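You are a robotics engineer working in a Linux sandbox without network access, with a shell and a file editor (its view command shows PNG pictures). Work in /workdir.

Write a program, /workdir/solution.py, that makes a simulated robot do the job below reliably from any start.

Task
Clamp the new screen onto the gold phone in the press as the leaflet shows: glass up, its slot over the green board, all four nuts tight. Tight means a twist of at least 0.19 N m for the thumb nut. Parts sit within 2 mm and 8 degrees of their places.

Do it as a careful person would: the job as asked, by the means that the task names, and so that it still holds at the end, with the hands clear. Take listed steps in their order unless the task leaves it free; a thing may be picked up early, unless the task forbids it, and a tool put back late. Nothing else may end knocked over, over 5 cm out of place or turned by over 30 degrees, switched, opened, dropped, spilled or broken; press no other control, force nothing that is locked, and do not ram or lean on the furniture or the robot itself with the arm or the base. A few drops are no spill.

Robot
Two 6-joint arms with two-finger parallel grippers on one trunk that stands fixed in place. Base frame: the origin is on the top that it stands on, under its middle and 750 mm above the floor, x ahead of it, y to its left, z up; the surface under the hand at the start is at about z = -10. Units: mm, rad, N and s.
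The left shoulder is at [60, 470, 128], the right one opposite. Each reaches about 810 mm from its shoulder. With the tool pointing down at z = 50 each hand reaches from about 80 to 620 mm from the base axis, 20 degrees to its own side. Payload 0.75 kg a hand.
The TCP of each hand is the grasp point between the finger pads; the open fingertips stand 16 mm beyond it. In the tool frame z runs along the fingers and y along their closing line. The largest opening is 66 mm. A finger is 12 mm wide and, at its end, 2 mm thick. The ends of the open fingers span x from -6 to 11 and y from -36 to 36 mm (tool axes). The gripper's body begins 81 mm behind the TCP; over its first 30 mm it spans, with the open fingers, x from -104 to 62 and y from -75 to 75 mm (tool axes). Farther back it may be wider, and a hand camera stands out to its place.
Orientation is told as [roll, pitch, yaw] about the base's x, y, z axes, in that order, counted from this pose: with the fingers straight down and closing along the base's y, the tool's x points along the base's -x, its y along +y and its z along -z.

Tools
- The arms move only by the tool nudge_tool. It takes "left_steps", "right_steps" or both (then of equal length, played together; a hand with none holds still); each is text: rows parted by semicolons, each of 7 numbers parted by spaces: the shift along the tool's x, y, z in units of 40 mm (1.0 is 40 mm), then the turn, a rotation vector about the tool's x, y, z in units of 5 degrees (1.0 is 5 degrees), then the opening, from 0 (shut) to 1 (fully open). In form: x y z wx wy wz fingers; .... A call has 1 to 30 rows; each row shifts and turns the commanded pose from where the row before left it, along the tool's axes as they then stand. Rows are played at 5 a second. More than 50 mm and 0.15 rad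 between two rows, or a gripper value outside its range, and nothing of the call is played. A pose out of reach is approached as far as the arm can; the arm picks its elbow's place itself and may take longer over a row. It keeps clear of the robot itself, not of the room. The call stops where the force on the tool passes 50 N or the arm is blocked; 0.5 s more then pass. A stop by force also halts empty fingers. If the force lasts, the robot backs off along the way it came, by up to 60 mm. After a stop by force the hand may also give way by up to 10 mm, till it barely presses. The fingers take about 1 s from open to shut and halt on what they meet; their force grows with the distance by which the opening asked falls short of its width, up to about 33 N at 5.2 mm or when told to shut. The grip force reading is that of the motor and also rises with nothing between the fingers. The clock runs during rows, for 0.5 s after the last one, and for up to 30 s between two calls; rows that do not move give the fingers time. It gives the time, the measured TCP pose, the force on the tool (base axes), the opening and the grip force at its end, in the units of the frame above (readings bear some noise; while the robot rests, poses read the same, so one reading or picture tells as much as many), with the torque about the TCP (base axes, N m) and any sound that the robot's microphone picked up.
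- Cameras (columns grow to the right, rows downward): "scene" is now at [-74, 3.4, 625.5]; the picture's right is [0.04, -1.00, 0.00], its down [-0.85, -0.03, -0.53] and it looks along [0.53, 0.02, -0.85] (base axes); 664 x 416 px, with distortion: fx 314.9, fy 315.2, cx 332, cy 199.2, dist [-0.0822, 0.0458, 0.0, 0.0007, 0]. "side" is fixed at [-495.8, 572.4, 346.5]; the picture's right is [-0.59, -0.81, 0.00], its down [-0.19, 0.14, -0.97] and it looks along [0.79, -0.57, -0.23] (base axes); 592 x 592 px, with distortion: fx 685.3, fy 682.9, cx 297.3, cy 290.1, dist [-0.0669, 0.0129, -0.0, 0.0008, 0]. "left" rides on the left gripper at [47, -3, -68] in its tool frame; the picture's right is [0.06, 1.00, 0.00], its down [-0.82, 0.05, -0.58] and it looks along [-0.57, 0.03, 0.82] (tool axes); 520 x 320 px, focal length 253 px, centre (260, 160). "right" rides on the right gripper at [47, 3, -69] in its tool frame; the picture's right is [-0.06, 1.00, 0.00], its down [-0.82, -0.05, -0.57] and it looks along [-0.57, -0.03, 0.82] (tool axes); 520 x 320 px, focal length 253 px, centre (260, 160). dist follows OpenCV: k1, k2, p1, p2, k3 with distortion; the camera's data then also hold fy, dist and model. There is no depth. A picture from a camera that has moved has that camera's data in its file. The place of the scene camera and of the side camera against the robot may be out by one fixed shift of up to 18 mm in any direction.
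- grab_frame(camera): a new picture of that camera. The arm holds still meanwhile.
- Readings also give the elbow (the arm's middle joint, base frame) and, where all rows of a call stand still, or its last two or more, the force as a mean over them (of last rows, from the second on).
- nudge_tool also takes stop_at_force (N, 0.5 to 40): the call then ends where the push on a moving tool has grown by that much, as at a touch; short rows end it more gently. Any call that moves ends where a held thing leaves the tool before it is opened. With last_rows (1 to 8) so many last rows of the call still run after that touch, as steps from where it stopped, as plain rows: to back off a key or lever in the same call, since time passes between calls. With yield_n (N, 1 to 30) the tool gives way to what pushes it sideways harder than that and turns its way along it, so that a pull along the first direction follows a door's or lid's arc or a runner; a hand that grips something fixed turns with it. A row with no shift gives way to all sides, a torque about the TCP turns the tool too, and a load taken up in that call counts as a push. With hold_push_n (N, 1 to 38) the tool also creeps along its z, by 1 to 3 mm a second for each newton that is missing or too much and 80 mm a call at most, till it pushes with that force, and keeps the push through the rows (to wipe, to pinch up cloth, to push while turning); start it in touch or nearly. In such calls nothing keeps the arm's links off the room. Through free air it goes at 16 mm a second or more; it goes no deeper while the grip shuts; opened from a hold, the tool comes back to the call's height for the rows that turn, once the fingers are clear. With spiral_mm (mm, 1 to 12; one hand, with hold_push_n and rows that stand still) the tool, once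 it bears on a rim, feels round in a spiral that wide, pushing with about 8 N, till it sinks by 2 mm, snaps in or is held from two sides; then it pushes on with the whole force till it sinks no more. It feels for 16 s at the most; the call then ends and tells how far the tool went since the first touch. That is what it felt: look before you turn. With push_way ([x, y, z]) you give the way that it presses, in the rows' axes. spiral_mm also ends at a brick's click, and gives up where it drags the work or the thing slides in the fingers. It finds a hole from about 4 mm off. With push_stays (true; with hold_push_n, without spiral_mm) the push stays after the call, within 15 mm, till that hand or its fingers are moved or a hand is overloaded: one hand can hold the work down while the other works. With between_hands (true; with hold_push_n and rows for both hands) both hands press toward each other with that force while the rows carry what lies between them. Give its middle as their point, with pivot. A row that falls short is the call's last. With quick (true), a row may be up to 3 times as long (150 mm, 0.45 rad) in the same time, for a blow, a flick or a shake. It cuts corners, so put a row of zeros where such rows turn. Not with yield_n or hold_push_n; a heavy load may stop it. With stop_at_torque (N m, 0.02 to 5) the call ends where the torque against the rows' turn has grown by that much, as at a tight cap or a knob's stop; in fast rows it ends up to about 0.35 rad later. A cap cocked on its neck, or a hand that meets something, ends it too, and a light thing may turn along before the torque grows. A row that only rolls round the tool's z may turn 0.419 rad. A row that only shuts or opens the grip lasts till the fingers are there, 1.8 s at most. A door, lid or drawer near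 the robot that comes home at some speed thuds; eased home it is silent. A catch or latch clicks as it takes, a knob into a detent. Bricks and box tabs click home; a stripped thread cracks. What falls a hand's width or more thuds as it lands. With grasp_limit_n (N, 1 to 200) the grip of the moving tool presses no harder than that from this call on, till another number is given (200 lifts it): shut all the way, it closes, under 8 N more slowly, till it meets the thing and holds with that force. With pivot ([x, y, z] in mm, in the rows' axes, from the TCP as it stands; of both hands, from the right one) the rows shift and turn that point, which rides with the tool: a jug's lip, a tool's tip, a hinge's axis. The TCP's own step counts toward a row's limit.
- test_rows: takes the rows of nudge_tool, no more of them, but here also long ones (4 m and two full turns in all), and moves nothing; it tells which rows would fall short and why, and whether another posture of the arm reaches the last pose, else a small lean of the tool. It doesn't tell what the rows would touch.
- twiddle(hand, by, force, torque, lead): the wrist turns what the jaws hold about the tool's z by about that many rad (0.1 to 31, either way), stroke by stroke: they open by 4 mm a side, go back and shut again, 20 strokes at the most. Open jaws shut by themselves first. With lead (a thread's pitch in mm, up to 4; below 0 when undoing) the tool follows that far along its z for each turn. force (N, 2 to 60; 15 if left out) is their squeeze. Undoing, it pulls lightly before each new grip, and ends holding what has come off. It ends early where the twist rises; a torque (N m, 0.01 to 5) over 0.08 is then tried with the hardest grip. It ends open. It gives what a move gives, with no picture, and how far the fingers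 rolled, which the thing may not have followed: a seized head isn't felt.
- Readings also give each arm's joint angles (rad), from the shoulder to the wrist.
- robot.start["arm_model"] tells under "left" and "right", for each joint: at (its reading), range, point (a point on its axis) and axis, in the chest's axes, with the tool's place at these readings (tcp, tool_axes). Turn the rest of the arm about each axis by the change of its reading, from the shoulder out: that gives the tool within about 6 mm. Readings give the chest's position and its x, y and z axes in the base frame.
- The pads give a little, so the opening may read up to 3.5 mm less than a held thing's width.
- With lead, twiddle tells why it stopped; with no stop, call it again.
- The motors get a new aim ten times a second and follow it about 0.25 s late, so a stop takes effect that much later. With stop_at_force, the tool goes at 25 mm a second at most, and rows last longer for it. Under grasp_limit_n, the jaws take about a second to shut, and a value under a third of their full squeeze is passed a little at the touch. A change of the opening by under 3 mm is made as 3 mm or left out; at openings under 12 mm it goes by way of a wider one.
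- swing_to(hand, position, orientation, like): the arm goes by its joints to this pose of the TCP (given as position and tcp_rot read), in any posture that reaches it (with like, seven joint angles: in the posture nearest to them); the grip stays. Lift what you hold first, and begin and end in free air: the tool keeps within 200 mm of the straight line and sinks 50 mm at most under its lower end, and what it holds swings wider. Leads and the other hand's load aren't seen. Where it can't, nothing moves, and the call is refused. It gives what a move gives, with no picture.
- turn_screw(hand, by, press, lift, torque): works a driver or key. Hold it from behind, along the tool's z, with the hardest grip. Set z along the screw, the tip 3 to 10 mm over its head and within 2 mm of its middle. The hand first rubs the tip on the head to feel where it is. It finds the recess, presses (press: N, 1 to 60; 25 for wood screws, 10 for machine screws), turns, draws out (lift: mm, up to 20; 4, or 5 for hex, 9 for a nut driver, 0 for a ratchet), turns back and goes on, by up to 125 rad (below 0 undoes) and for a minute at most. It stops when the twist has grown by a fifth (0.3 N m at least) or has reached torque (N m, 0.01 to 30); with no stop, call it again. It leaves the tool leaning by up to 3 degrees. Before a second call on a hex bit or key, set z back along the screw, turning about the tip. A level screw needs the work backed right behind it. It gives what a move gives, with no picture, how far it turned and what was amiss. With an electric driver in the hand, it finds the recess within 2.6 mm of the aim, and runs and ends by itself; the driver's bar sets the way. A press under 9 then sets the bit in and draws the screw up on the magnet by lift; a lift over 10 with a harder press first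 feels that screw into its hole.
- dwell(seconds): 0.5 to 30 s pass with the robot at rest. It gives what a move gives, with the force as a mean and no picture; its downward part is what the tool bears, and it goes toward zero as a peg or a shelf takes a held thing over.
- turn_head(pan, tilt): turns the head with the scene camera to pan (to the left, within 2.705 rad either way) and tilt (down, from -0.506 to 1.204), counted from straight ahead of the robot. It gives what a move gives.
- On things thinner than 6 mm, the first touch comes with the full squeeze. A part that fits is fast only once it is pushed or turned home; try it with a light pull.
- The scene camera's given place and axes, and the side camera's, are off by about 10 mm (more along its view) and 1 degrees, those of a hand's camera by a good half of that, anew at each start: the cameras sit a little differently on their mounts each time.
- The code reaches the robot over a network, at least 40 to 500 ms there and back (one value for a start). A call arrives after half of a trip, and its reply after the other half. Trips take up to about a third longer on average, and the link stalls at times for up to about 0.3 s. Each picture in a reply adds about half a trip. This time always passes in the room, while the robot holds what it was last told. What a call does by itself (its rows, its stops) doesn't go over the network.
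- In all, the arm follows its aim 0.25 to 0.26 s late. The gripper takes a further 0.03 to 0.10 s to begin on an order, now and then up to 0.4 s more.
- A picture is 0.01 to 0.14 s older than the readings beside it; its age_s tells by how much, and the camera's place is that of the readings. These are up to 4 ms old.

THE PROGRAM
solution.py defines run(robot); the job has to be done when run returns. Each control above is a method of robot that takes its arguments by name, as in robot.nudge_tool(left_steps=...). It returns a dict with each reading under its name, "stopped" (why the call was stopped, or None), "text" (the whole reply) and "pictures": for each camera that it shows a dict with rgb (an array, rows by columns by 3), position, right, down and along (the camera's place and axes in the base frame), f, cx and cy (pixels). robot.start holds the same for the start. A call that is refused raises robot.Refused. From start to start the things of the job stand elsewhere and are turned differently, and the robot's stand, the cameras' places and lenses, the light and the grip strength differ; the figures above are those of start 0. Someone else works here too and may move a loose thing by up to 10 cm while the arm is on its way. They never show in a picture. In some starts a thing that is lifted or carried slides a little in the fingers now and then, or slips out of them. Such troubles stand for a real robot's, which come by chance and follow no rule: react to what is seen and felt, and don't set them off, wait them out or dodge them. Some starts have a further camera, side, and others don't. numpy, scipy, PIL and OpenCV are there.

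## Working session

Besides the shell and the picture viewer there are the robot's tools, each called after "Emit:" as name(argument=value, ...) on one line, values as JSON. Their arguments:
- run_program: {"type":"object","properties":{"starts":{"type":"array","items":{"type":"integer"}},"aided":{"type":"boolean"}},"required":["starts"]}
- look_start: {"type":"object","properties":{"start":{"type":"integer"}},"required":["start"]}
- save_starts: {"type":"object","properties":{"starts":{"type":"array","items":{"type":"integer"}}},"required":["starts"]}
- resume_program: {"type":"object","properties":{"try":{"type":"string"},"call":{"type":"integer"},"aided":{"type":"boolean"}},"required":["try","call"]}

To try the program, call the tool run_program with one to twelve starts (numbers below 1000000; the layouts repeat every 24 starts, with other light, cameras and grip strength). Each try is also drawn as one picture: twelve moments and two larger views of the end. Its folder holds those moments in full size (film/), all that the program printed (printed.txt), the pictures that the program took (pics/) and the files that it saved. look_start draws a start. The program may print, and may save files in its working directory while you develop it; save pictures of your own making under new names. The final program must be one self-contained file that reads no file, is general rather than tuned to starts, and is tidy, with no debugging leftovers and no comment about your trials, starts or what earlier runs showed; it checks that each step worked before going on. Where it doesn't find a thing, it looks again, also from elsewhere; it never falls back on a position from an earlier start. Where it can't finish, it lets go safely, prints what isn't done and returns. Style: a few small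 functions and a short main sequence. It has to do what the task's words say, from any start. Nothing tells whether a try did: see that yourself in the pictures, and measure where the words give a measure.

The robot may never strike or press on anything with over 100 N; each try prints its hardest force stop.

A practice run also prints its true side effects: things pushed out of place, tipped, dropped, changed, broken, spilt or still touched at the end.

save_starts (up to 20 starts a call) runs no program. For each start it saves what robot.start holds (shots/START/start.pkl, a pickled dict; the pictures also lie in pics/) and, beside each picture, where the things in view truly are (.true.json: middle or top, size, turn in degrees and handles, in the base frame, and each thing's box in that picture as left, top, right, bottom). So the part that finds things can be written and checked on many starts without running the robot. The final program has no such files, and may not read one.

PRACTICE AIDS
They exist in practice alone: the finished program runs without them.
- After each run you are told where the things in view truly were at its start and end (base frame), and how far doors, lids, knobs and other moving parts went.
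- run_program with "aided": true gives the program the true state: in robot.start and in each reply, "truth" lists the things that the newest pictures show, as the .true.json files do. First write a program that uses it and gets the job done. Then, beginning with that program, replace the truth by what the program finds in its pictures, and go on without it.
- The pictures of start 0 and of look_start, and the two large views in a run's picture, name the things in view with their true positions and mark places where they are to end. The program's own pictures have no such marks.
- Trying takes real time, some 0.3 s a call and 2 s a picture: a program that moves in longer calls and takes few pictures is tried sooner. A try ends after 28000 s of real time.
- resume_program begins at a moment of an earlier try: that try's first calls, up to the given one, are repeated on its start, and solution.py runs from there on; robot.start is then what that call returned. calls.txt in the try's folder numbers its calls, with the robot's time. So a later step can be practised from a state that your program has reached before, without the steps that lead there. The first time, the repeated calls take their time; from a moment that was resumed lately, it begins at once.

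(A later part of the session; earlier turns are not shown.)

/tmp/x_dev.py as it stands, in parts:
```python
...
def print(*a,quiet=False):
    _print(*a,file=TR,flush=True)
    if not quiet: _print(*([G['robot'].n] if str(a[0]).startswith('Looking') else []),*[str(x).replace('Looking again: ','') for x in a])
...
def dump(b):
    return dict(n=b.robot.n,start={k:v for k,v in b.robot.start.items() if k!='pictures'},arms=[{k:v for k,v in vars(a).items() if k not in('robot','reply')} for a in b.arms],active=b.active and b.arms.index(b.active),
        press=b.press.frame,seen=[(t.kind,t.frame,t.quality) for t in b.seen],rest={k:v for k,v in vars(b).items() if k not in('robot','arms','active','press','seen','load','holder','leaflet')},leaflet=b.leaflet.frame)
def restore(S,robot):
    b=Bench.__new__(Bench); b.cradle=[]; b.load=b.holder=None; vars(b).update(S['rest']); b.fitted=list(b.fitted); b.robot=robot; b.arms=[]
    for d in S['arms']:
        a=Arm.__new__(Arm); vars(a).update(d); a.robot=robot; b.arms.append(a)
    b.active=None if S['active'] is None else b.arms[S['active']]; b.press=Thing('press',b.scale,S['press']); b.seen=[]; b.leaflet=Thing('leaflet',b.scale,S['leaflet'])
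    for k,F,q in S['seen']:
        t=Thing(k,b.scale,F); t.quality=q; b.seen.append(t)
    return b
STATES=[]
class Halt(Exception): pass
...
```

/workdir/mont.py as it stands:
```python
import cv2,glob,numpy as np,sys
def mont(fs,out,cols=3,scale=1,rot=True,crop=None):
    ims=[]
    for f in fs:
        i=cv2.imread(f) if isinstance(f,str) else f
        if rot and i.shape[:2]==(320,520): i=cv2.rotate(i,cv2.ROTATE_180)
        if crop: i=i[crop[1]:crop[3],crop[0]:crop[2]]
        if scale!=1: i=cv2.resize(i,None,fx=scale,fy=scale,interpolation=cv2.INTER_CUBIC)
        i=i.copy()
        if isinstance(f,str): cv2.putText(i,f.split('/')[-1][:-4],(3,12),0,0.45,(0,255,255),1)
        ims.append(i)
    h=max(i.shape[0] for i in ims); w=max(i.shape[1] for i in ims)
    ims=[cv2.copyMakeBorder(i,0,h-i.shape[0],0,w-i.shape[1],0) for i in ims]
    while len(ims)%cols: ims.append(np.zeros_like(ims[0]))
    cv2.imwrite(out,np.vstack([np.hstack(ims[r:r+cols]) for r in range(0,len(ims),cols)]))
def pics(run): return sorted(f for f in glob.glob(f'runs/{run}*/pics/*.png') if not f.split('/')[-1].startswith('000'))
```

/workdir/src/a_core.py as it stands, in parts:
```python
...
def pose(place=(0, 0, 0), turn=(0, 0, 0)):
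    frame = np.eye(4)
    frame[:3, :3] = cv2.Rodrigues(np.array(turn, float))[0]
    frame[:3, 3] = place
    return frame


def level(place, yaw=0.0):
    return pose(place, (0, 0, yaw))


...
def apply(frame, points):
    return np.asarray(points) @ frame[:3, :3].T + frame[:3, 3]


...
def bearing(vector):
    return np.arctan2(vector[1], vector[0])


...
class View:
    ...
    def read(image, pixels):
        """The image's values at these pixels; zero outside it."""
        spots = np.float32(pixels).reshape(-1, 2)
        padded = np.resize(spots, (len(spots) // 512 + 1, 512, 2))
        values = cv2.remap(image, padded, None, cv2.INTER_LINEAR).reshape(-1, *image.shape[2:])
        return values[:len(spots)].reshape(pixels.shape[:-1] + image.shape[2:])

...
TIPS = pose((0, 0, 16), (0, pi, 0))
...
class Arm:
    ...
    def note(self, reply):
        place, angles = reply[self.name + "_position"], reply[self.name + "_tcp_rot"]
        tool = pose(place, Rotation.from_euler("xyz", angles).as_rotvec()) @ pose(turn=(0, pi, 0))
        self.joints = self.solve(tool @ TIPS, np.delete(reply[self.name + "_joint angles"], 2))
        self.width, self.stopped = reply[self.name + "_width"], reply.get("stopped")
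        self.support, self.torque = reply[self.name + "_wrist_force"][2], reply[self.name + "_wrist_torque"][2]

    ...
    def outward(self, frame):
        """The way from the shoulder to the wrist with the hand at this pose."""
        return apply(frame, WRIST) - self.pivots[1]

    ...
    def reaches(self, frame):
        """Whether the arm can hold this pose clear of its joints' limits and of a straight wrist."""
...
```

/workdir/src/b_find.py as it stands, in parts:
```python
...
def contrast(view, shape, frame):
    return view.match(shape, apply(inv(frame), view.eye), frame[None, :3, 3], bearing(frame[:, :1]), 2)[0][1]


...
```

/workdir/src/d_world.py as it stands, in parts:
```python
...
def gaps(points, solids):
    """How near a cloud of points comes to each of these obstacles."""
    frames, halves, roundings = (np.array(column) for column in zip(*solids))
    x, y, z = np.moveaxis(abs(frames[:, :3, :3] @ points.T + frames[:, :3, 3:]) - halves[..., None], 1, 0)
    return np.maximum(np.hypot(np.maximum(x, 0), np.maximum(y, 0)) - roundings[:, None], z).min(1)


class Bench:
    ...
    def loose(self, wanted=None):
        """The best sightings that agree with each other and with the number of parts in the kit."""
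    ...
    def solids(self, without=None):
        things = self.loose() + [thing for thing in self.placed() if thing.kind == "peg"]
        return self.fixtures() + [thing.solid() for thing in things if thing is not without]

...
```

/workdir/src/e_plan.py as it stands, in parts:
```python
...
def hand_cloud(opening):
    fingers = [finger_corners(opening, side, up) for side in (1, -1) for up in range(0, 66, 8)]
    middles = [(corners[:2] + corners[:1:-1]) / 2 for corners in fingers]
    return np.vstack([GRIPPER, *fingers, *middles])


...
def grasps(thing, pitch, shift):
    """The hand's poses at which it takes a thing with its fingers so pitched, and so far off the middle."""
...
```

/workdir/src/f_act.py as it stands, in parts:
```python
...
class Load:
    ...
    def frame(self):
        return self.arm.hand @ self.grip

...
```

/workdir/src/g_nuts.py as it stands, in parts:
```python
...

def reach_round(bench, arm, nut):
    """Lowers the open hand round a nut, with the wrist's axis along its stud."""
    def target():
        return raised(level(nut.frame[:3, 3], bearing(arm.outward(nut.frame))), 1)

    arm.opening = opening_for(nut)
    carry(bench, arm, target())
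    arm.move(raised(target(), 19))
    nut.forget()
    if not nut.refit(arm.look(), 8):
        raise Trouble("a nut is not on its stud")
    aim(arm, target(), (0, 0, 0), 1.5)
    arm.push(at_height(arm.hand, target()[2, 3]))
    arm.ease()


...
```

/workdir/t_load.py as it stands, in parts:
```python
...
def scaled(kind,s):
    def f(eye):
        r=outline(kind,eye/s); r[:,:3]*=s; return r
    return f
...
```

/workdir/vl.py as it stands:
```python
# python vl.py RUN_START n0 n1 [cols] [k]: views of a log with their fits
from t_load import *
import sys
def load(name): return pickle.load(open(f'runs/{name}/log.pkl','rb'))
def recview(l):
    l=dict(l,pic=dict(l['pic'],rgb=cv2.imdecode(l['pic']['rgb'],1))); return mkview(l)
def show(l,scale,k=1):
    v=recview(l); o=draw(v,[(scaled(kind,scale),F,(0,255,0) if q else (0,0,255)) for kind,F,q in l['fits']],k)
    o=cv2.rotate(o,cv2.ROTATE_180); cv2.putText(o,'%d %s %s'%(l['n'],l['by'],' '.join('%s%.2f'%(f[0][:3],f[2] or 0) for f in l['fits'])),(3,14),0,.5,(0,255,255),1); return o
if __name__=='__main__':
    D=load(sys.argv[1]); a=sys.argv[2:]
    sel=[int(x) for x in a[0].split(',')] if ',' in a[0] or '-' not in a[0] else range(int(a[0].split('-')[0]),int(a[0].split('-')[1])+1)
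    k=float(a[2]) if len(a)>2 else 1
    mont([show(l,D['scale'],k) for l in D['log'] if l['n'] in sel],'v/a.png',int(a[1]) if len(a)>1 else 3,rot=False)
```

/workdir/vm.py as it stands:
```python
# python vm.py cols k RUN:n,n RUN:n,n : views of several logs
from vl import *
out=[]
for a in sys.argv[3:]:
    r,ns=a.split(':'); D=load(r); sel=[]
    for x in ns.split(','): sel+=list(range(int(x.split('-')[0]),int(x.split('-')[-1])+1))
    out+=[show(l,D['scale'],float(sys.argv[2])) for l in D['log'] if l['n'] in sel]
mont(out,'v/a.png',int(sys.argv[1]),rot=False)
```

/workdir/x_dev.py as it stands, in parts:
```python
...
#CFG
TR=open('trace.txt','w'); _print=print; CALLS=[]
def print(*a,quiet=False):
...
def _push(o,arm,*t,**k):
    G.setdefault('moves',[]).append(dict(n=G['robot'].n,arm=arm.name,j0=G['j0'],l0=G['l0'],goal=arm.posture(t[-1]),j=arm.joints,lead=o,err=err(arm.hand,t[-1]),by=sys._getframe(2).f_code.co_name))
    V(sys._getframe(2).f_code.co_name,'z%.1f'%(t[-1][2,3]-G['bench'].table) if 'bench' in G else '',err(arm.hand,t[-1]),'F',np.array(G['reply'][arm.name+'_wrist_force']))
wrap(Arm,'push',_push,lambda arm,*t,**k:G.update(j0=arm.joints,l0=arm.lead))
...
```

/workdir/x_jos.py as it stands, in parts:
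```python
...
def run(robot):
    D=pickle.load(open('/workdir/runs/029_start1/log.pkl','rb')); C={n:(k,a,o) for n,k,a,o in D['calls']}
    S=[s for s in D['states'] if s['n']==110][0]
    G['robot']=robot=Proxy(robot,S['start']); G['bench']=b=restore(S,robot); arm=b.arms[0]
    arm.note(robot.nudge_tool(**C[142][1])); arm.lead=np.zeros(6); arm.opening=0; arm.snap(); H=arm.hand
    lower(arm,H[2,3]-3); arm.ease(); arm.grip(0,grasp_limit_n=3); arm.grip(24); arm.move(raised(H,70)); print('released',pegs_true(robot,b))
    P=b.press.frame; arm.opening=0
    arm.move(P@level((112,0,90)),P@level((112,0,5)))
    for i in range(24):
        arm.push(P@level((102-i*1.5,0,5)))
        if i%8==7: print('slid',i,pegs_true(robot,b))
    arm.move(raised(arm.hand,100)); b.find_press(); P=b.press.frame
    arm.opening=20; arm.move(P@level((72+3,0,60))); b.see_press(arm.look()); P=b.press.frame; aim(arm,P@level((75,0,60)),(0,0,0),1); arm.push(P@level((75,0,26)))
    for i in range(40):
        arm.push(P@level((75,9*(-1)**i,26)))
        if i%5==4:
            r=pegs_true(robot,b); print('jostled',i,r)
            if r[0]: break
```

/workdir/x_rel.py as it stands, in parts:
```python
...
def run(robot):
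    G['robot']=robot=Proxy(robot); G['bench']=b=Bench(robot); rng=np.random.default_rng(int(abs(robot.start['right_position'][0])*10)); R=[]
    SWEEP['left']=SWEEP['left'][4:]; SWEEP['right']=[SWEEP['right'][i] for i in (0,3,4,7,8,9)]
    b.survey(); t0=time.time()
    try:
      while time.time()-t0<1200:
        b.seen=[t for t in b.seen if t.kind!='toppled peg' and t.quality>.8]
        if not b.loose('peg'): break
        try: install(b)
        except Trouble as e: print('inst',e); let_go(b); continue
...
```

View /workdir/v/a.png

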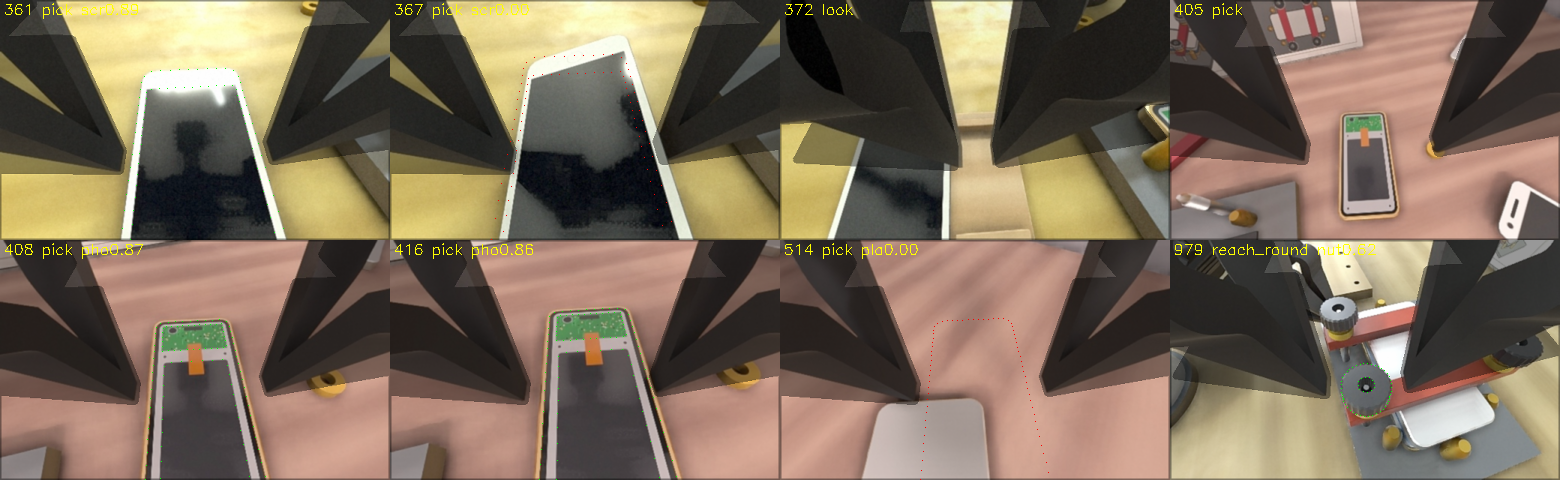

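```bash
cd /workdir && ./tt 029_start4 900 1140 | grep -E "turn|HOLD|refit nut|TROUBLE|refit press" | sed 's/turn //; s/roll //' | awk '{printf "%s;", $0} /TROUBLE|HOLD|refit/{print ""}' | sed 's/\[ /[/g' | cut -c1-900 | head -40
```

```text
 902 refit nut 0.73 [0.1 -0.2 -0. -0.1 0. -2. ] z63.1;
 905 -2.68 -2.68 T -0.08 w 42.3 z64.4 [196.2 -41.7]; 906 0.10 -2.60 T 0.09 w 42.3 z64.4 [196.3 -40.9]; 907 0.20 -2.40 T 0.13 w 25.5 z64.4 [197.4 -41.6]; 908 0.80 -1.60 T 0.2 w 25.5 z64.2 [197.4 -42. ]; 909 0.61 -0.99 T 0.27 w 25.5 z64.1 [197.2 -42.5]; 910 0.40 -0.59 T 0.34 w 25.5 z64.0 [197. -42.9]; 911 0.20 -0.39 T 0.37 w 25.5 z63.9 [196.9 -43. ]; 912 0.15 -0.24 T 0.32 w 25.5 z63.9 [196.7 -43. ]; 913 0.26 0.01 T 0.43 w 25.5 z63.8 [196.5 -43. ]; 914 0.15 0.15 T 0.43 w 25.5 z63.9 [196.3 -42.8]; 923 HOLD left [204.5 3.3 7.4] [-0.5 0.3 0.8] 13.4 t 2534 1661.7;
 926 refit nut 0.75 [-0.2 -0.5 0.2 -0.1 0.1 -1.8] z63.8;
 931 -2.67 -2.68 T -0.07 w 41.6 z63.3 [296.8 -50.1]; 932 0.10 -2.59 T 0.12 w 41.6 z63.3 [296.8 -49.8]; 933 0.20 -2.40 T 0.23 w 25.9 z63.3 [296.6 -51.2]; 934 0.55 -1.85 T 0.24 w 25.9 z63.3 [296.6 -51.5]; 935 0.53 -1.33 T 0.3 w 25.9 z63.2 [296.6 -51.6]; 936 0.35 -0.98 T 0.38 w 25.9 z63.1 [296.4 -51.7]; 937 0.15 -0.83 T 0.33 w 25.9 z63.1 [296.4 -51.7]; 938 0.26 -0.58 T 0.37 w 25.9 z63.1 [296.3 -51.7]; 939 0.15 -0.43 T 0.39 w 25.9 z63.1 [296.3 -51.7]; 940 0.15 -0.28 T 0.4 w 25.9 z63.0 [296.3 -51.6]; 941 0.15 -0.13 T 0.31 w 25.9 z63.0 [296.5 -50.7]; 942 0.32 0.18 T 0.51 w 25.2 z63.1 [296.6 -51.2]; 943 0.15 0.34 T 0.51 w 25.2 z63.0 [296.5 -51.4]; 945 HOLD left [204.5 3.3 7.4] [-0.5 0.3 0.8] 13.4 t 2644 1690.9;
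 948 refit nut 0.75 [-0. -0.2 -0. -0. 0.1 -5.6] z63.5;
 951 -2.68 -2.68 T -0.11 w 42.3 z65.3 [191.1 -105.9]; 952 0.10 -2.60 T 0.15 w 42.3 z65.3 [190.8 -105.4]; 953 0.20 -2.40 T 0.11 w 25.2 z65.4 [191.8 -105.9]; 954 0.80 -1.60 T 0.07 w 25.2 z65.1 [191.8 -106.9]; 955 0.80 -0.82 T 0.52 w 24.8 z64.8 [193.4 -111.3]; 956 0.15 -0.65 T 0.37 w 24.1 z65.1 [193. -113.6]; 957 0.24 -0.42 T 0.57 w 22.0 z64.8 [191.4 -116.9]; 959 HOLD left [204.5 3.3 7.4] [-0.5 0.3 0.8] 13.4 t 2699 1711.0;
 962 refit nut 0.83 [-0. -0.8 0.3 -0.1 0.1 1.4] z63.5;
 967 -2.68 -2.68 T -0.07 w 42.0 z65.8 [291. -116.9]; 968 0.10 -2.60 T 0.09 w 42.0 z65.9 [290.7 -116.1]; 969 0.20 -2.40 T 0.12 w 25.9 z65.9 [290.7 -115.9]; 970 0.80 -1.60 T 0.08 w 25.9 z65.7 [290.6 -116.2]; 971 0.80 -0.80 T 0.2 w 25.9 z65.6 [290.4 -116.4]; 972 0.60 -0.21 T 0.37 w 25.9 z65.5 [290.2 -116.4]; 973 0.15 -0.05 T 0.37 w 25.9 z65.6 [289.8 -116.5]; 974 0.15 0.09 T 0.46 w 25.9 z65.6 [289.8 -116.4]; 976 HOLD left [204.5 3.3 7.4] [-0.5 0.3 0.8] 13.4 t 2763 1733.6;
 979 refit nut 0.62 [0.1 -0.2 -0.2 -0. 0. -1.5] z63.3;
 982 -2.68 -2.67 T -0.09 w 41.6 z63.5 [190.8 -104.9]; 983 0.10 -2.59 T 0.11 w 41.6 z63.6 [190.2 -104.3]; 984 0.20 -2.40 T 0.21 w 25.2 z63.5 [193.2 -105.2]; 985 0.63 -1.77 T 0.27 w 23.8 z63.3 [198.6 -107.5]; 986 0.45 -1.31 T 0.01 w 0.0 z63.3 [207.6 -115.8]; TROUBLE 986 tighten;
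 995 refit press 1.00 [-1. -0.7 -0. -0.1 0. -0.8] z0.1;
 1000 HOLD left [300.9 -8.6 6.4] [-0. 0.4 0.9] 14.2 t 2861 1794.7;
 1003 refit nut 0.77 [-1.1 0.7 0. -0. 0.1 -5.6] z63.3;
 1006 -2.68 -2.67 T -0.07 w 41.6 z65.7 [190.9 -104.7]; 1007 0.10 -2.60 T 0.12 w 41.6 z65.6 [190.4 -104.7]; 1008 0.20 -2.40 T 0.12 w 25.9 z65.6 [190.8 -104.8]; 1009 0.80 -1.61 T 0.21 w 25.9 z65.6 [191.1 -106. ]; 1010 0.61 -0.99 T 0.34 w 25.2 z65.5 [192.2 -109. ]; 1011 0.22 -0.76 T 0.51 w 24.1 z65.5 [189.2 -108.4]; 1020 HOLD left [204.5 2.7 7.3] [-0.5 0.3 0.8] 13.8 t 2970 1842.8;
 1023 refit nut 0.87 [-1.9 -0.4 -0.2 -0.1 0.1 -2.8] z63.5;
 1030 -2.67 -2.67 T -0.1 w 42.0 z66.8 [296. -51.5]; 1031 0.10 -2.59 T 0.1 w 42.0 z66.9 [295.6 -51. ]; 1032 0.20 -2.39 T 0.2 w 25.2 z67.3 [299. -50.6]; 1033 0.66 -1.74 T 0.18 w 21.7 z67.3 [304.2 -55.5]; 1034 0.72 -1.01 T -0.1 w 0.0 z68.9 [309.2 -60.8]; TROUBLE 1034 tighten;
 1042 refit press 1.00 [-3. -0.6 -0. -0. 0. -2.3] z0.1;
 1048 HOLD left [205.6 7.9 7.2] [-0.5 0.3 0.8] 13.4 t 3109 1912.3;
 1051 refit nut 0.83 [3.2 5.2 -0.3 -0.1 0. -0.4] z63.3;
 1055 -2.67 -2.68 T -0.07 w 39.5 z65.3 [297.7 -45.8]; 1056 0.10 -2.60 T 0.07 w 39.5 z65.2 [298.6 -45.3]; 1057 0.20 -2.42 T 0.5 w 25.5 z65.3 [299.5 -45.6]; 1058 0.15 -2.25 T 0.22 w 25.2 z65.1 [301.7 -45.6]; 1059 0.51 -1.75 T 0.26 w 21.7 z65.3 [307.7 -49.7]; 1060 0.39 -1.35 T -0.07 w 0.0 z65.0 [313.9 -57.5]; TROUBLE 1060 tighten;
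 1068 refit press 1.00 [-3.2 0.9 0.2 -0. -0. 1.1] z0.2;
 1074 HOLD left [205.2 7.1 7.4] [-0.5 0.3 0.8] 12.6 t 3258 1982.2;
 1077 refit nut 0.90 [0.7 2. -0.1 -0.1 0. -3.9] z63.2;
 1080 -2.67 -2.68 T -0.06 w 42.0 z63.7 [299.5 -44.6]; 1081 0.10 -2.60 T 0.08 w 42.0 z63.7 [298.9 -44.8]; 1082 0.20 -2.41 T 0.49 w 25.5 z63.8 [300. -44.1]; 1083 0.15 -2.26 T 0.3 w 25.5 z63.6 [301.9 -44.6]; 1093 HOLD left [299.5 -1.4 7.1] [0.7 0.4 0.6] 14.9 t 3358 2029.7;
 1096 refit nut 0.75 [1.9 3.8 -0.4 -0. 0. -1.5] z62.7;
 1105 -2.67 -2.67 T -0.1 w 39.5 z65.9 [200.3 -37.8]; 1106 0.10 -2.59 T 0.06 w 39.5 z65.9 [200.8 -38.1]; 1107 0.20 -2.41 T 0.44 w 25.9 z66.0 [200.3 -36.6]; 1108 0.15 -2.25 T 0.25 w 25.2 z66.1 [202.5 -36.5]; 1109 0.45 -1.80 T 0.17 w 22.0 z66.2 [208.7 -38.4]; 1110 0.69 -1.12 T -0.08 w 0.0 z66.3 [216.3 -46.4]; TROUBLE 1110 tighten;
 1117 refit press 1.00 [-1.1 0.2 0. -0. 0. -0.5] z0.3;
 1122 HOLD left [298.2 -2.6 7.2] [0.7 0.4 0.6] 13.9 t 3481 2088.9;
 1125 refit nut 0.80 [-0.7 0.6 0. -0. 0.1 -4.2] z62.7;
 1130 -2.67 -2.67 T -0.14 w 41.6 z63.6 [196.9 -37.3]; 1131 0.10 -2.60 T 0.1 w 41.6 z63.6 [196.9 -37.9]; 1132 0.20 -2.40 T 0.42 w 25.9 z63.7 [197.4 -37.3]; 1133 0.15 -2.25 T 0.3 w 25.9 z63.7 [197. -37.5]; 1134 0.42 -1.83 T 0.43 w 25.9 z63.7 [199.7 -37.1]; 1135 0.15 -1.67 T 0.23 w 25.2 z63.7 [201.6 -37.8]; 1136 0.63 -1.04 T 0.0 w 0.0 z63.7 [209.2 -44.1]; TROUBLE 1136 tighten;
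```

```bash
cd /workdir; cat > t30.py <<'E'
from t_load import *
E=[]
for f in sorted(glob.glob('runs/029_*/log.pkl')+glob.glob('runs/034_*/log.pkl')):
    D=pickle.load(open(f,'rb')); tr={}
    for l in open(f.replace('log.pkl','trace.txt')):
        w=l.split()
        if len(w)>1 and w[0].isdigit() and w[1] in('move','trim','pick','lower','run','reach_round'): tr[int(w[0])-(w[1]=='trim')]=w[1]
    for arm in('left','right'):
        C=None; H=[]
        for n,k,a,o in D['calls']:
            if k!='nudge_tool': continue
            M=pose(o[arm+'_position'],Rotation.from_euler('xyz',o[arm+'_tcp_rot']).as_rotvec())@pose(turn=(0,pi,0))
            if C is None or o['stopped']: C=M; H=[]; continue
            if arm+'_steps' not in a: continue
            for r in a[arm+'_steps'].split(';'):
                r=np.array(r.split(),float); C=C@pose(r[:3]*40,np.radians(r[3:6]*5))
            p,c=(M@TIPS)[:3,3],(C@TIPS)[:3,3]; H.append((n,tr.get(n),p,c,o[arm+'_wrist_force'][2],o['clock']))
            if tr.get(n) in('pick','lower','reach_round') and len(H)>2 and H[-2][1] in('trim','move'):
                i=len(H)-2
                while H[i][1]=='trim': i-=1
                R=level((0,0,0),-bearing(p-(60,470 if arm=='left' else -470,0)))[:3,:3]
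                E.append(dict(f=f,n=n,by=tr[n],p=np.array([R@h[2] for h in H[i-1:]]),c=np.array([R@h[3] for h in H[i-1:]]),F=H[-1][4],t=[h[5] for h in H[i-1:]],r=norm((p-(60,470 if arm=='left' else -470,0))[:2])))
pickle.dump(E,open('aims.pkl','wb'))
E=[e for e in E if e['F']<4.5]
for k in range(7):
    B=[e for e in E if len(e['p'])==k+3]
    if len(B)<8: continue
    d=np.array([e['p'][-1]-e['p'][-2] for e in B]); print('trims',k,len(B),'landing-last mean',d.mean(0)[:2],'sd',d.std(0)[:2])
    for ax in(0,1):
        O=np.array([(e['p']-e['c'])[:,ax] for e in B]); X=np.c_[np.ones(len(B)),O[:,:-2]-O[:,-2:-1]]
        w=np.linalg.lstsq(X,d[:,ax],rcond=None)[0]; print('   ax',ax,w,'res',(d[:,ax]-X@w).std().round(2))
S=np.array([np.r_[e['c'][i+1]-e['c'][i],e['p'][i+1]-e['p'][i]] for e in E for i in range(1,len(e['p'])-2)])
for ax in(0,1): w=np.polyfit(S[:,ax],S[:,3+ax],1); print('trim gain',w,(S[:,3+ax]-np.polyval(w,S[:,ax])).std(),len(S))
E
python t30.py
```

```text
trims 0 238 landing-last mean [ 0.22 -0.03] sd [0.72 0.45]
   ax 0 [ 0.23 -0.01] res 0.72
   ax 1 [-0.03  0.04] res 0.44
trims 1 180 landing-last mean [0.18 0.04] sd [0.81 0.51]
   ax 0 [0.17 0.01 0.91] res 0.68
   ax 1 [0.05 0.07 0.24] res 0.46
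trims 2 67 landing-last mean [0.5  0.01] sd [1.12 0.46]
   ax 0 [ 0.47 -0.02  0.55  0.63] res 0.64
   ax 1 [ 0.03  0.07 -0.26  0.73] res 0.4
trims 3 34 landing-last mean [ 0.26 -0.23] sd [1.16 0.62]
   ax 0 [ 0.55 -0.08  0.23  0.35  0.05] res 0.78
   ax 1 [-0.1   0.02 -0.2   0.56  0.38] res 0.41
trims 4 26 landing-last mean [0.34 0.04] sd [0.9  0.56]
   ax 0 [ 0.37  0.05  0.43  0.05 -0.05  0.3 ] res 0.48
   ax 1 [-0.05 -0.04 -0.01  0.19  0.14  0.49] res 0.38
trims 5 20 landing-last mean [ 0.19 -0.24] sd [0.98 0.38]
   ax 0 [ 0.49 -0.08  0.5   0.16 -0.18  0.04  0.05] res 0.48
   ax 1 [-0.21  0.04 -0.12 -0.02  0.22 -0.09  0.11] res 0.35
trims 6 34 landing-last mean [ 0.49 -0.01] sd [1.11 0.47]
   ax 0 [ 1.08 -0.1   0.27  0.07 -0.1   0.14  0.11  0.48] res 0.67
   ax 1 [-0.03  0.03 -0.13  0.05 -0.01  0.11  0.19 -0.  ] res 0.38
trim gain [1.01 0.03] 0.9028502671443497 824
trim gain [0.83 0.02] 0.5841139282346671 824
```

```bash
cd /workdir; cat > t31.py <<'E'
from vl import *
import collections
R=collections.defaultdict(list)
for s in (0,1,2,3,4,6,7,8,9,10,11,12):
    D=load(f'029_start{s}'); prev=None
    for l in D['log']:
        if l['by']=='pick' and l['fits'] and not(prev['by']=='pick' and prev['fits']):
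            k,F,q=l['fits'][0]
            if q: R[k].append((round(float(q*contrast(recview(l),scaled(k,D['scale']),F)),2),s,l['n']))
        prev=l
for k,v in R.items(): print(k,len(v),sorted(v)[:14 if 'peg' in k else 5])
E
python t31.py; grep -E "cost" runs/029_start0/trace.txt | head -9 | sed 's/  */ /g'
```

```text
peg 73 [(0.84, 1, 219), (0.86, 9, 157), (0.87, 12, 205), (0.89, 7, 239), (0.92, 9, 130), (0.92, 9, 256), (0.93, 2, 164), (0.93, 2, 263), (0.93, 4, 348), (0.94, 0, 402), (0.94, 2, 131), (0.94, 2, 196), (0.94, 6, 241), (0.94, 6, 278)]
toppled peg 20 [(0.63, 11, 377), (0.66, 12, 305), (0.67, 0, 286), (0.68, 1, 298), (0.72, 0, 798), (0.73, 7, 367), (0.78, 10, 350), (0.78, 10, 426), (0.79, 10, 386), (0.8, 1, 411), (0.8, 6, 420), (0.8, 8, 308), (0.83, 11, 283), (0.84, 6, 331)]
phone 9 [(0.65, 12, 334), (0.69, 0, 844), (0.69, 7, 300), (0.76, 9, 286), (0.77, 4, 265)]
screen 7 [(0.72, 12, 361), (0.83, 9, 315), (0.93, 0, 871), (0.95, 4, 298), (0.98, 2, 318)]
pad 17 [(0.88, 3, 672), (0.89, 3, 471), (0.9, 3, 405), (0.9, 3, 601), (0.91, 3, 536)]
plate 3 [(0.94, 9, 373), (0.95, 3, 716), (0.97, 4, 429)]
bar 11 [(0.54, 3, 746), (0.71, 9, 511), (0.71, 9, 538), (0.72, 9, 565), (0.73, 9, 399)]
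washer 16 [(0.84, 9, 743), (0.86, 3, 872), (0.86, 3, 901), (0.89, 3, 811), (0.92, 3, 839)]
nut 16 [(0.59, 9, 806), (0.68, 9, 861), (0.69, 4, 715), (0.69, 9, 916), (0.71, 9, 886)]
 89 peg [ 53. 201.] q0.98 left (0, 0) cost 0.8 
 120 peg [260. 132.] q0.97 left (0, 0) cost 1.2 
 155 peg [ 293. -110.] q0.95 right (0, 0) cost 1.2 
 201 peg [319. 324.] q0.90 left (0, 0) cost 1.8 
 262 peg [304. 244.] q0.68 left (0, 0) cost 3.1 
 271 peg [157. 74.] q0.68 left (0, 0) cost 2.9 
 280 toppled peg [337. 271.] q0.64 left (-0.72, 0) cost 7.6 
 390 peg [407. 115.] q0.54 left (0, 0) cost 3.5 
 396 peg [518. 329.] q0.86 left (-0.3, 0) cost 4.8 
```

```bash
cd /workdir && python vm.py 4 0.75 029_start0:263-268,272-277,286,293-297,391-394 029_start11:377 029_start12:305 029_start1:209-212,298 029_start6:394-397; ./tt 029_start0 293 325 | grep -v trim
```

```text
 293 load 0.83 0.85 0.45 [ 16.9 0.1 -14.1] pitch -48.9
 295 move z113.3 [ 1.9 2.8 -3.5 0.7 0. 0.1] F [-8.8 9.5 -0.4]
 296 load 0.58 1.00 0.91 [ 16.9 0.1 -12.6] pitch -50.7
 296 refit press 0.81 [ 0.7 0.1 0. -0.1 0. 0. ] z0.0
 297 move z77.0 [-1.6 -1.4 -1.8 0.1 -0.3 -0. ] F [ 0.5 -1.6 4. ]
 298 move z38.6 [-2.3 -0.8 0. -0. 0. -0.3] F [ 1.2 -1.8 3.4]
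 299 load 0.83 0.82 0.83 [ 16.8 0.1 -12.1] pitch -51.1
 299 refit press 0.86 [-0.7 -0.2 -0.3 -0.1 -0.1 -0.1] z-0.2
 302 lower z30.3 [ 0.9 -1.6 3.1 -0.2 0.1 0.4] F [-1.6 -1.8 4.3]
 303 lower z28.3 [ 0.8 -1.7 3.7 -0.3 0.1 0.4] F [-1.2 -0.3 5.1]
 304 lower z24.9 [ 0.1 -0.4 6.9 -0.1 0.2 0.2] F [-3.2 5.4 10. ]
 305 load 0.92 [ 16.8 0.1 -11.5] pitch -51.6
 306 move z44.0 [ 1.4 0.1 -1.6 0.2 -0.2 -0. ] F [ 1. -0.6 -6.8]
 307 move z37.7 [-0.4 -0.1 0.7 0.2 -0.2 -0.2] F [ 0.1 -1.3 1.8]
 308 load 0.60 1.00 0.92 [ 17. 0.1 -10.5] pitch -53.1
 308 refit press 0.87 [ 0.1 -0.1 -0.1 0. 0. -0. ] z-0.4
 311 lower z29.4 [ 0.6 -1.5 5.1 -0.5 0.1 0.2] F [ 1.4 -1.3 5.3]
 312 lower z27.4 [ 0.4 -1.6 6.9 -0.6 0. 0.1] F [-0.4 0.2 6.1]
 313 lower z25.4 [ 0.4 -1.7 8.8 -0.7 -0. 0.1] F [-0.1 1.9 8.4]
 314 load 0.73 0.73 0.73 [ 17. 0.1 -10.1] pitch -53.5
 315 move z46.3 [-0.1 -0.5 1.6 -0.4 0.1 -0.5] F [ 4. -4.1 -4.9]
 316 move z36.9 [-0.4 -0.5 2.5 -0.2 -0.2 0.7] F [-1.7 -0.4 4.1]
 317 load 0.82 0.82 0.91 [ 16.9 0.1 -10.1] pitch -53.5
 317 refit press 0.88 [ 0.1 -0.1 -0.1 0. -0. -0. ] z-0.4
```

View /workdir/v/a.png

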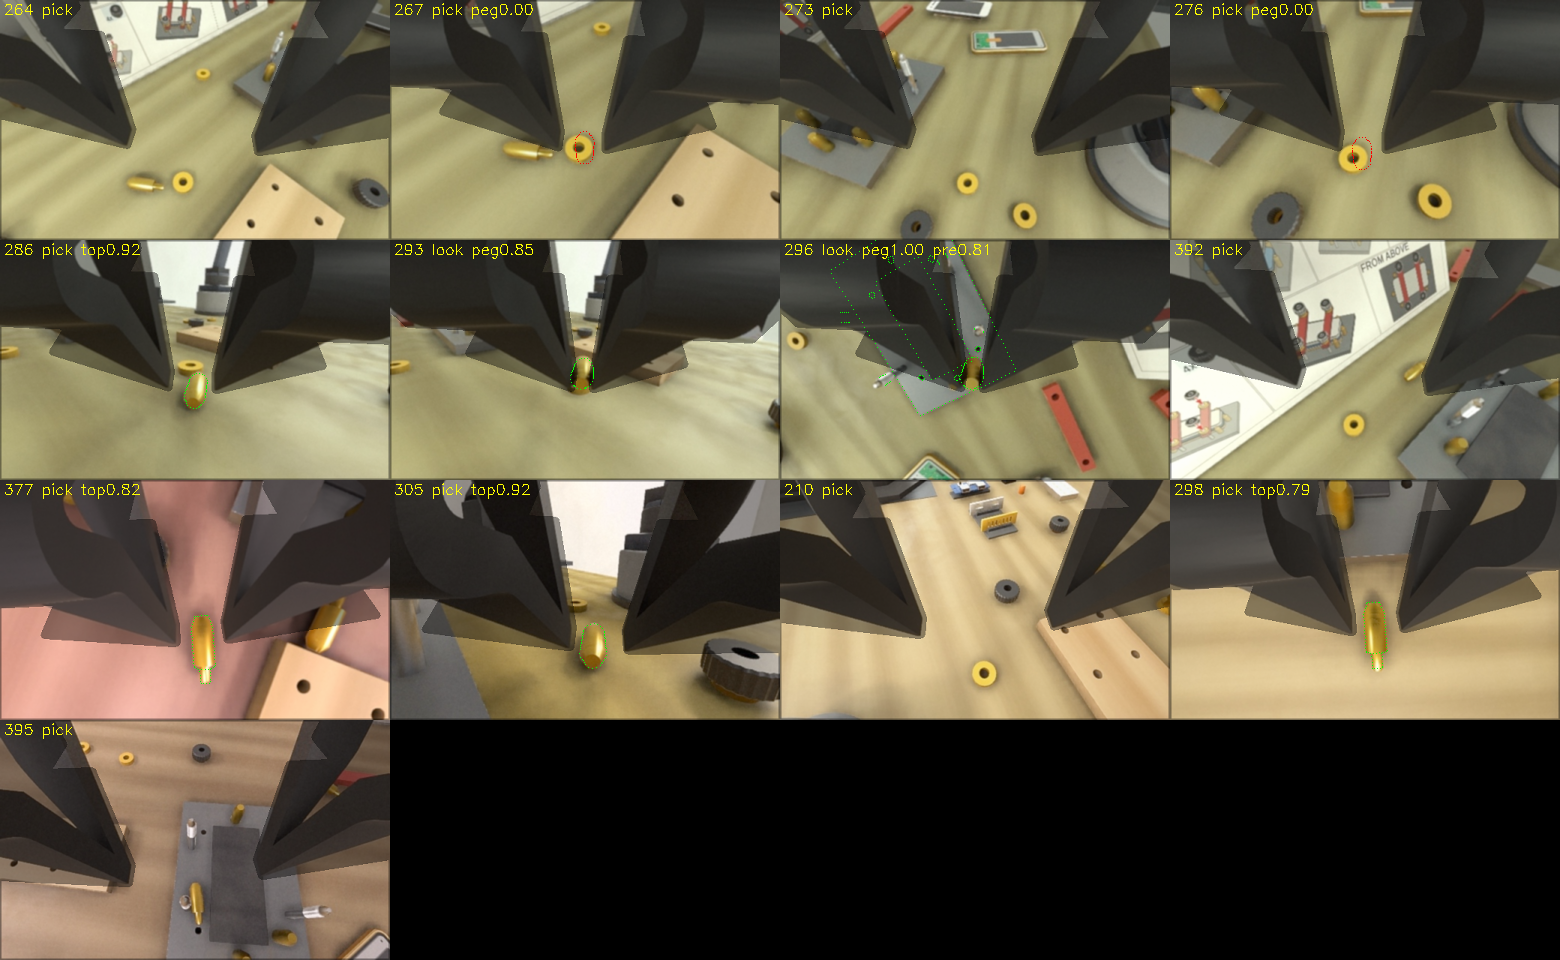

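```bash
cd /workdir && cat > t32.py <<'E'
from vl import *
src=open('x_dev.py').read(); exec(src[src.index('def restore'):src.index('STATES=[]')])
def at(run,n): return restore([s for s in load(run)['states'] if s['n']>=n][0],None)
if __name__=='__main__':
    b=at('029_start8',530); t=b.loose('plate')[0]; print(t.frame[:3,3],np.degrees(bearing(t.frame[:,0])),t.quality,b.leaflet.frame[:3,3],np.degrees(bearing(b.leaflet.frame[:,0])))
    S=b.solids(without=t)
    for p in (0,-.3,-.6,.3):
        for h in grasps(t,p,0):
            g=gaps(apply(h,hand_cloud(66)),S); print(p,g.argmin(),g.min().round(1),norm(b.arms[0].outward(h)).round(),b.arms[0].reaches(h))
    print([(t.kind,t.frame[:2,3].round(),round(t.quality,2)) for t in b.loose()])
E
python t32.py; grep -B7 -m1 "out of the" runs/029_start10/trace.txt | cut -c1-130; grep -B6 -m1 "out of the" runs/029_start12/trace.txt| cut -c1-130; grep "refit press 0.00" -B4 runs/029_start9/trace.txt | grep "refit press" | awk '{printf "%s:%s ",$1,$4}'
```

```text
[ 542.18 -171.62   -3.13] 92.91259097182653 0.49313000685586844 [556.19  17.07  -4.46] -19.516947491450907
0 3 0.0 575.0 True
0 3 0.0 572.0 True
-0.3 3 0.0 546.0 True
-0.3 3 0.0 605.0 False
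-0.6 3 0.0 522.0 True
-0.6 3 0.0 637.0 False
0.3 3 0.0 607.0 False
0.3 3 0.0 544.0 True
[('bar', array([  78., -141.]), np.float64(0.92)), ('bar', array([408.,   7.]), np.float64(0.9)), ('tray', array([259., 173.]), np.float64(0.94)), ('plate', array([ 542., -172.]), np.float64(0.49)), ('nut', array([448., 287.]), np.float64(1.0)), ('nut', array([116.,  -2.]), np.float64(1.0)), ('nut', array([103., 183.]), np.float64(0.97)), ('nut', array([153., 203.]), np.float64(0.97)), ('washer', array([ 330., -256.]), np.float64(0.99)), ('washer', array([436., 150.]), np.float64(0.95)), ('washer', array([351., 313.]), np.float64(0.95)), ('washer', array([168., 133.]), np.float64(0.92))]
      268 load 1.00 [ -2.2   0.1 -17.7] pitch -0.4
      268 refit press 0.92 [ 0.6 -0.  -0.9  0.  -0.  -0. ] z-0.5
      269 move z77.0 [ 1.3 -2.2  1.7 -0.1 -0.4 -0.1] F [  5.7 -14.4   0.3]
      270 move z34.5 [-1.   1.2 -5.   0.2 -0.1  0. ] F [ 0.5 -2.4  3.2]
      271 load 0.55 0.62 0.91 [ 16.1   0.4 -23.6] pitch -24.8
   slid? 271 peg [18.3  0.3 -6. ] 0.91
      271 refit press 0.74 [ 0.1  0.4 -0.1  0.1 -0.  -0. ] z-0.6
Looking again: a pose is out of the left arm's reach.
      243 refit press 1.00 [ 0.1  0.  -0.4 -0.1 -0.1 -0.1] z0.1
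      244 move z77.0 [ 1.8  0.1  4.6 -0.1 -0.4 -0.1] F [ 4.  -8.7  2.7]
      245 move z40.0 [-1.5 -1.2 -6.5  0.   0.4  0. ] F [ 1.2 -0.9  5.3]
      246 load 0.40 0.53 0.62 0.38 0.62 0.24 0.10 0.17 0.67 [ 14.    0.  -15.2] pitch -42.1
   slid? 246 peg [17.6 -0.4  5.4] 0.67
      246 refit press 0.92 [-0.3  0.1 -0.4 -0.   0.1  0.1] z-0.3
Looking again: a pose is out of the left arm's reach.
324:0.00 437:0.93 440:0.00 464:0.93 467:0.00 491:0.89 494:0.00 518:0.93 521:0.00 545:0.89 548:0.00 641:0.96 644:0.00 695:0.00 750:0.85 753:0.00 895:0.79 898:0.00 925:0.00 937:0.00 
```

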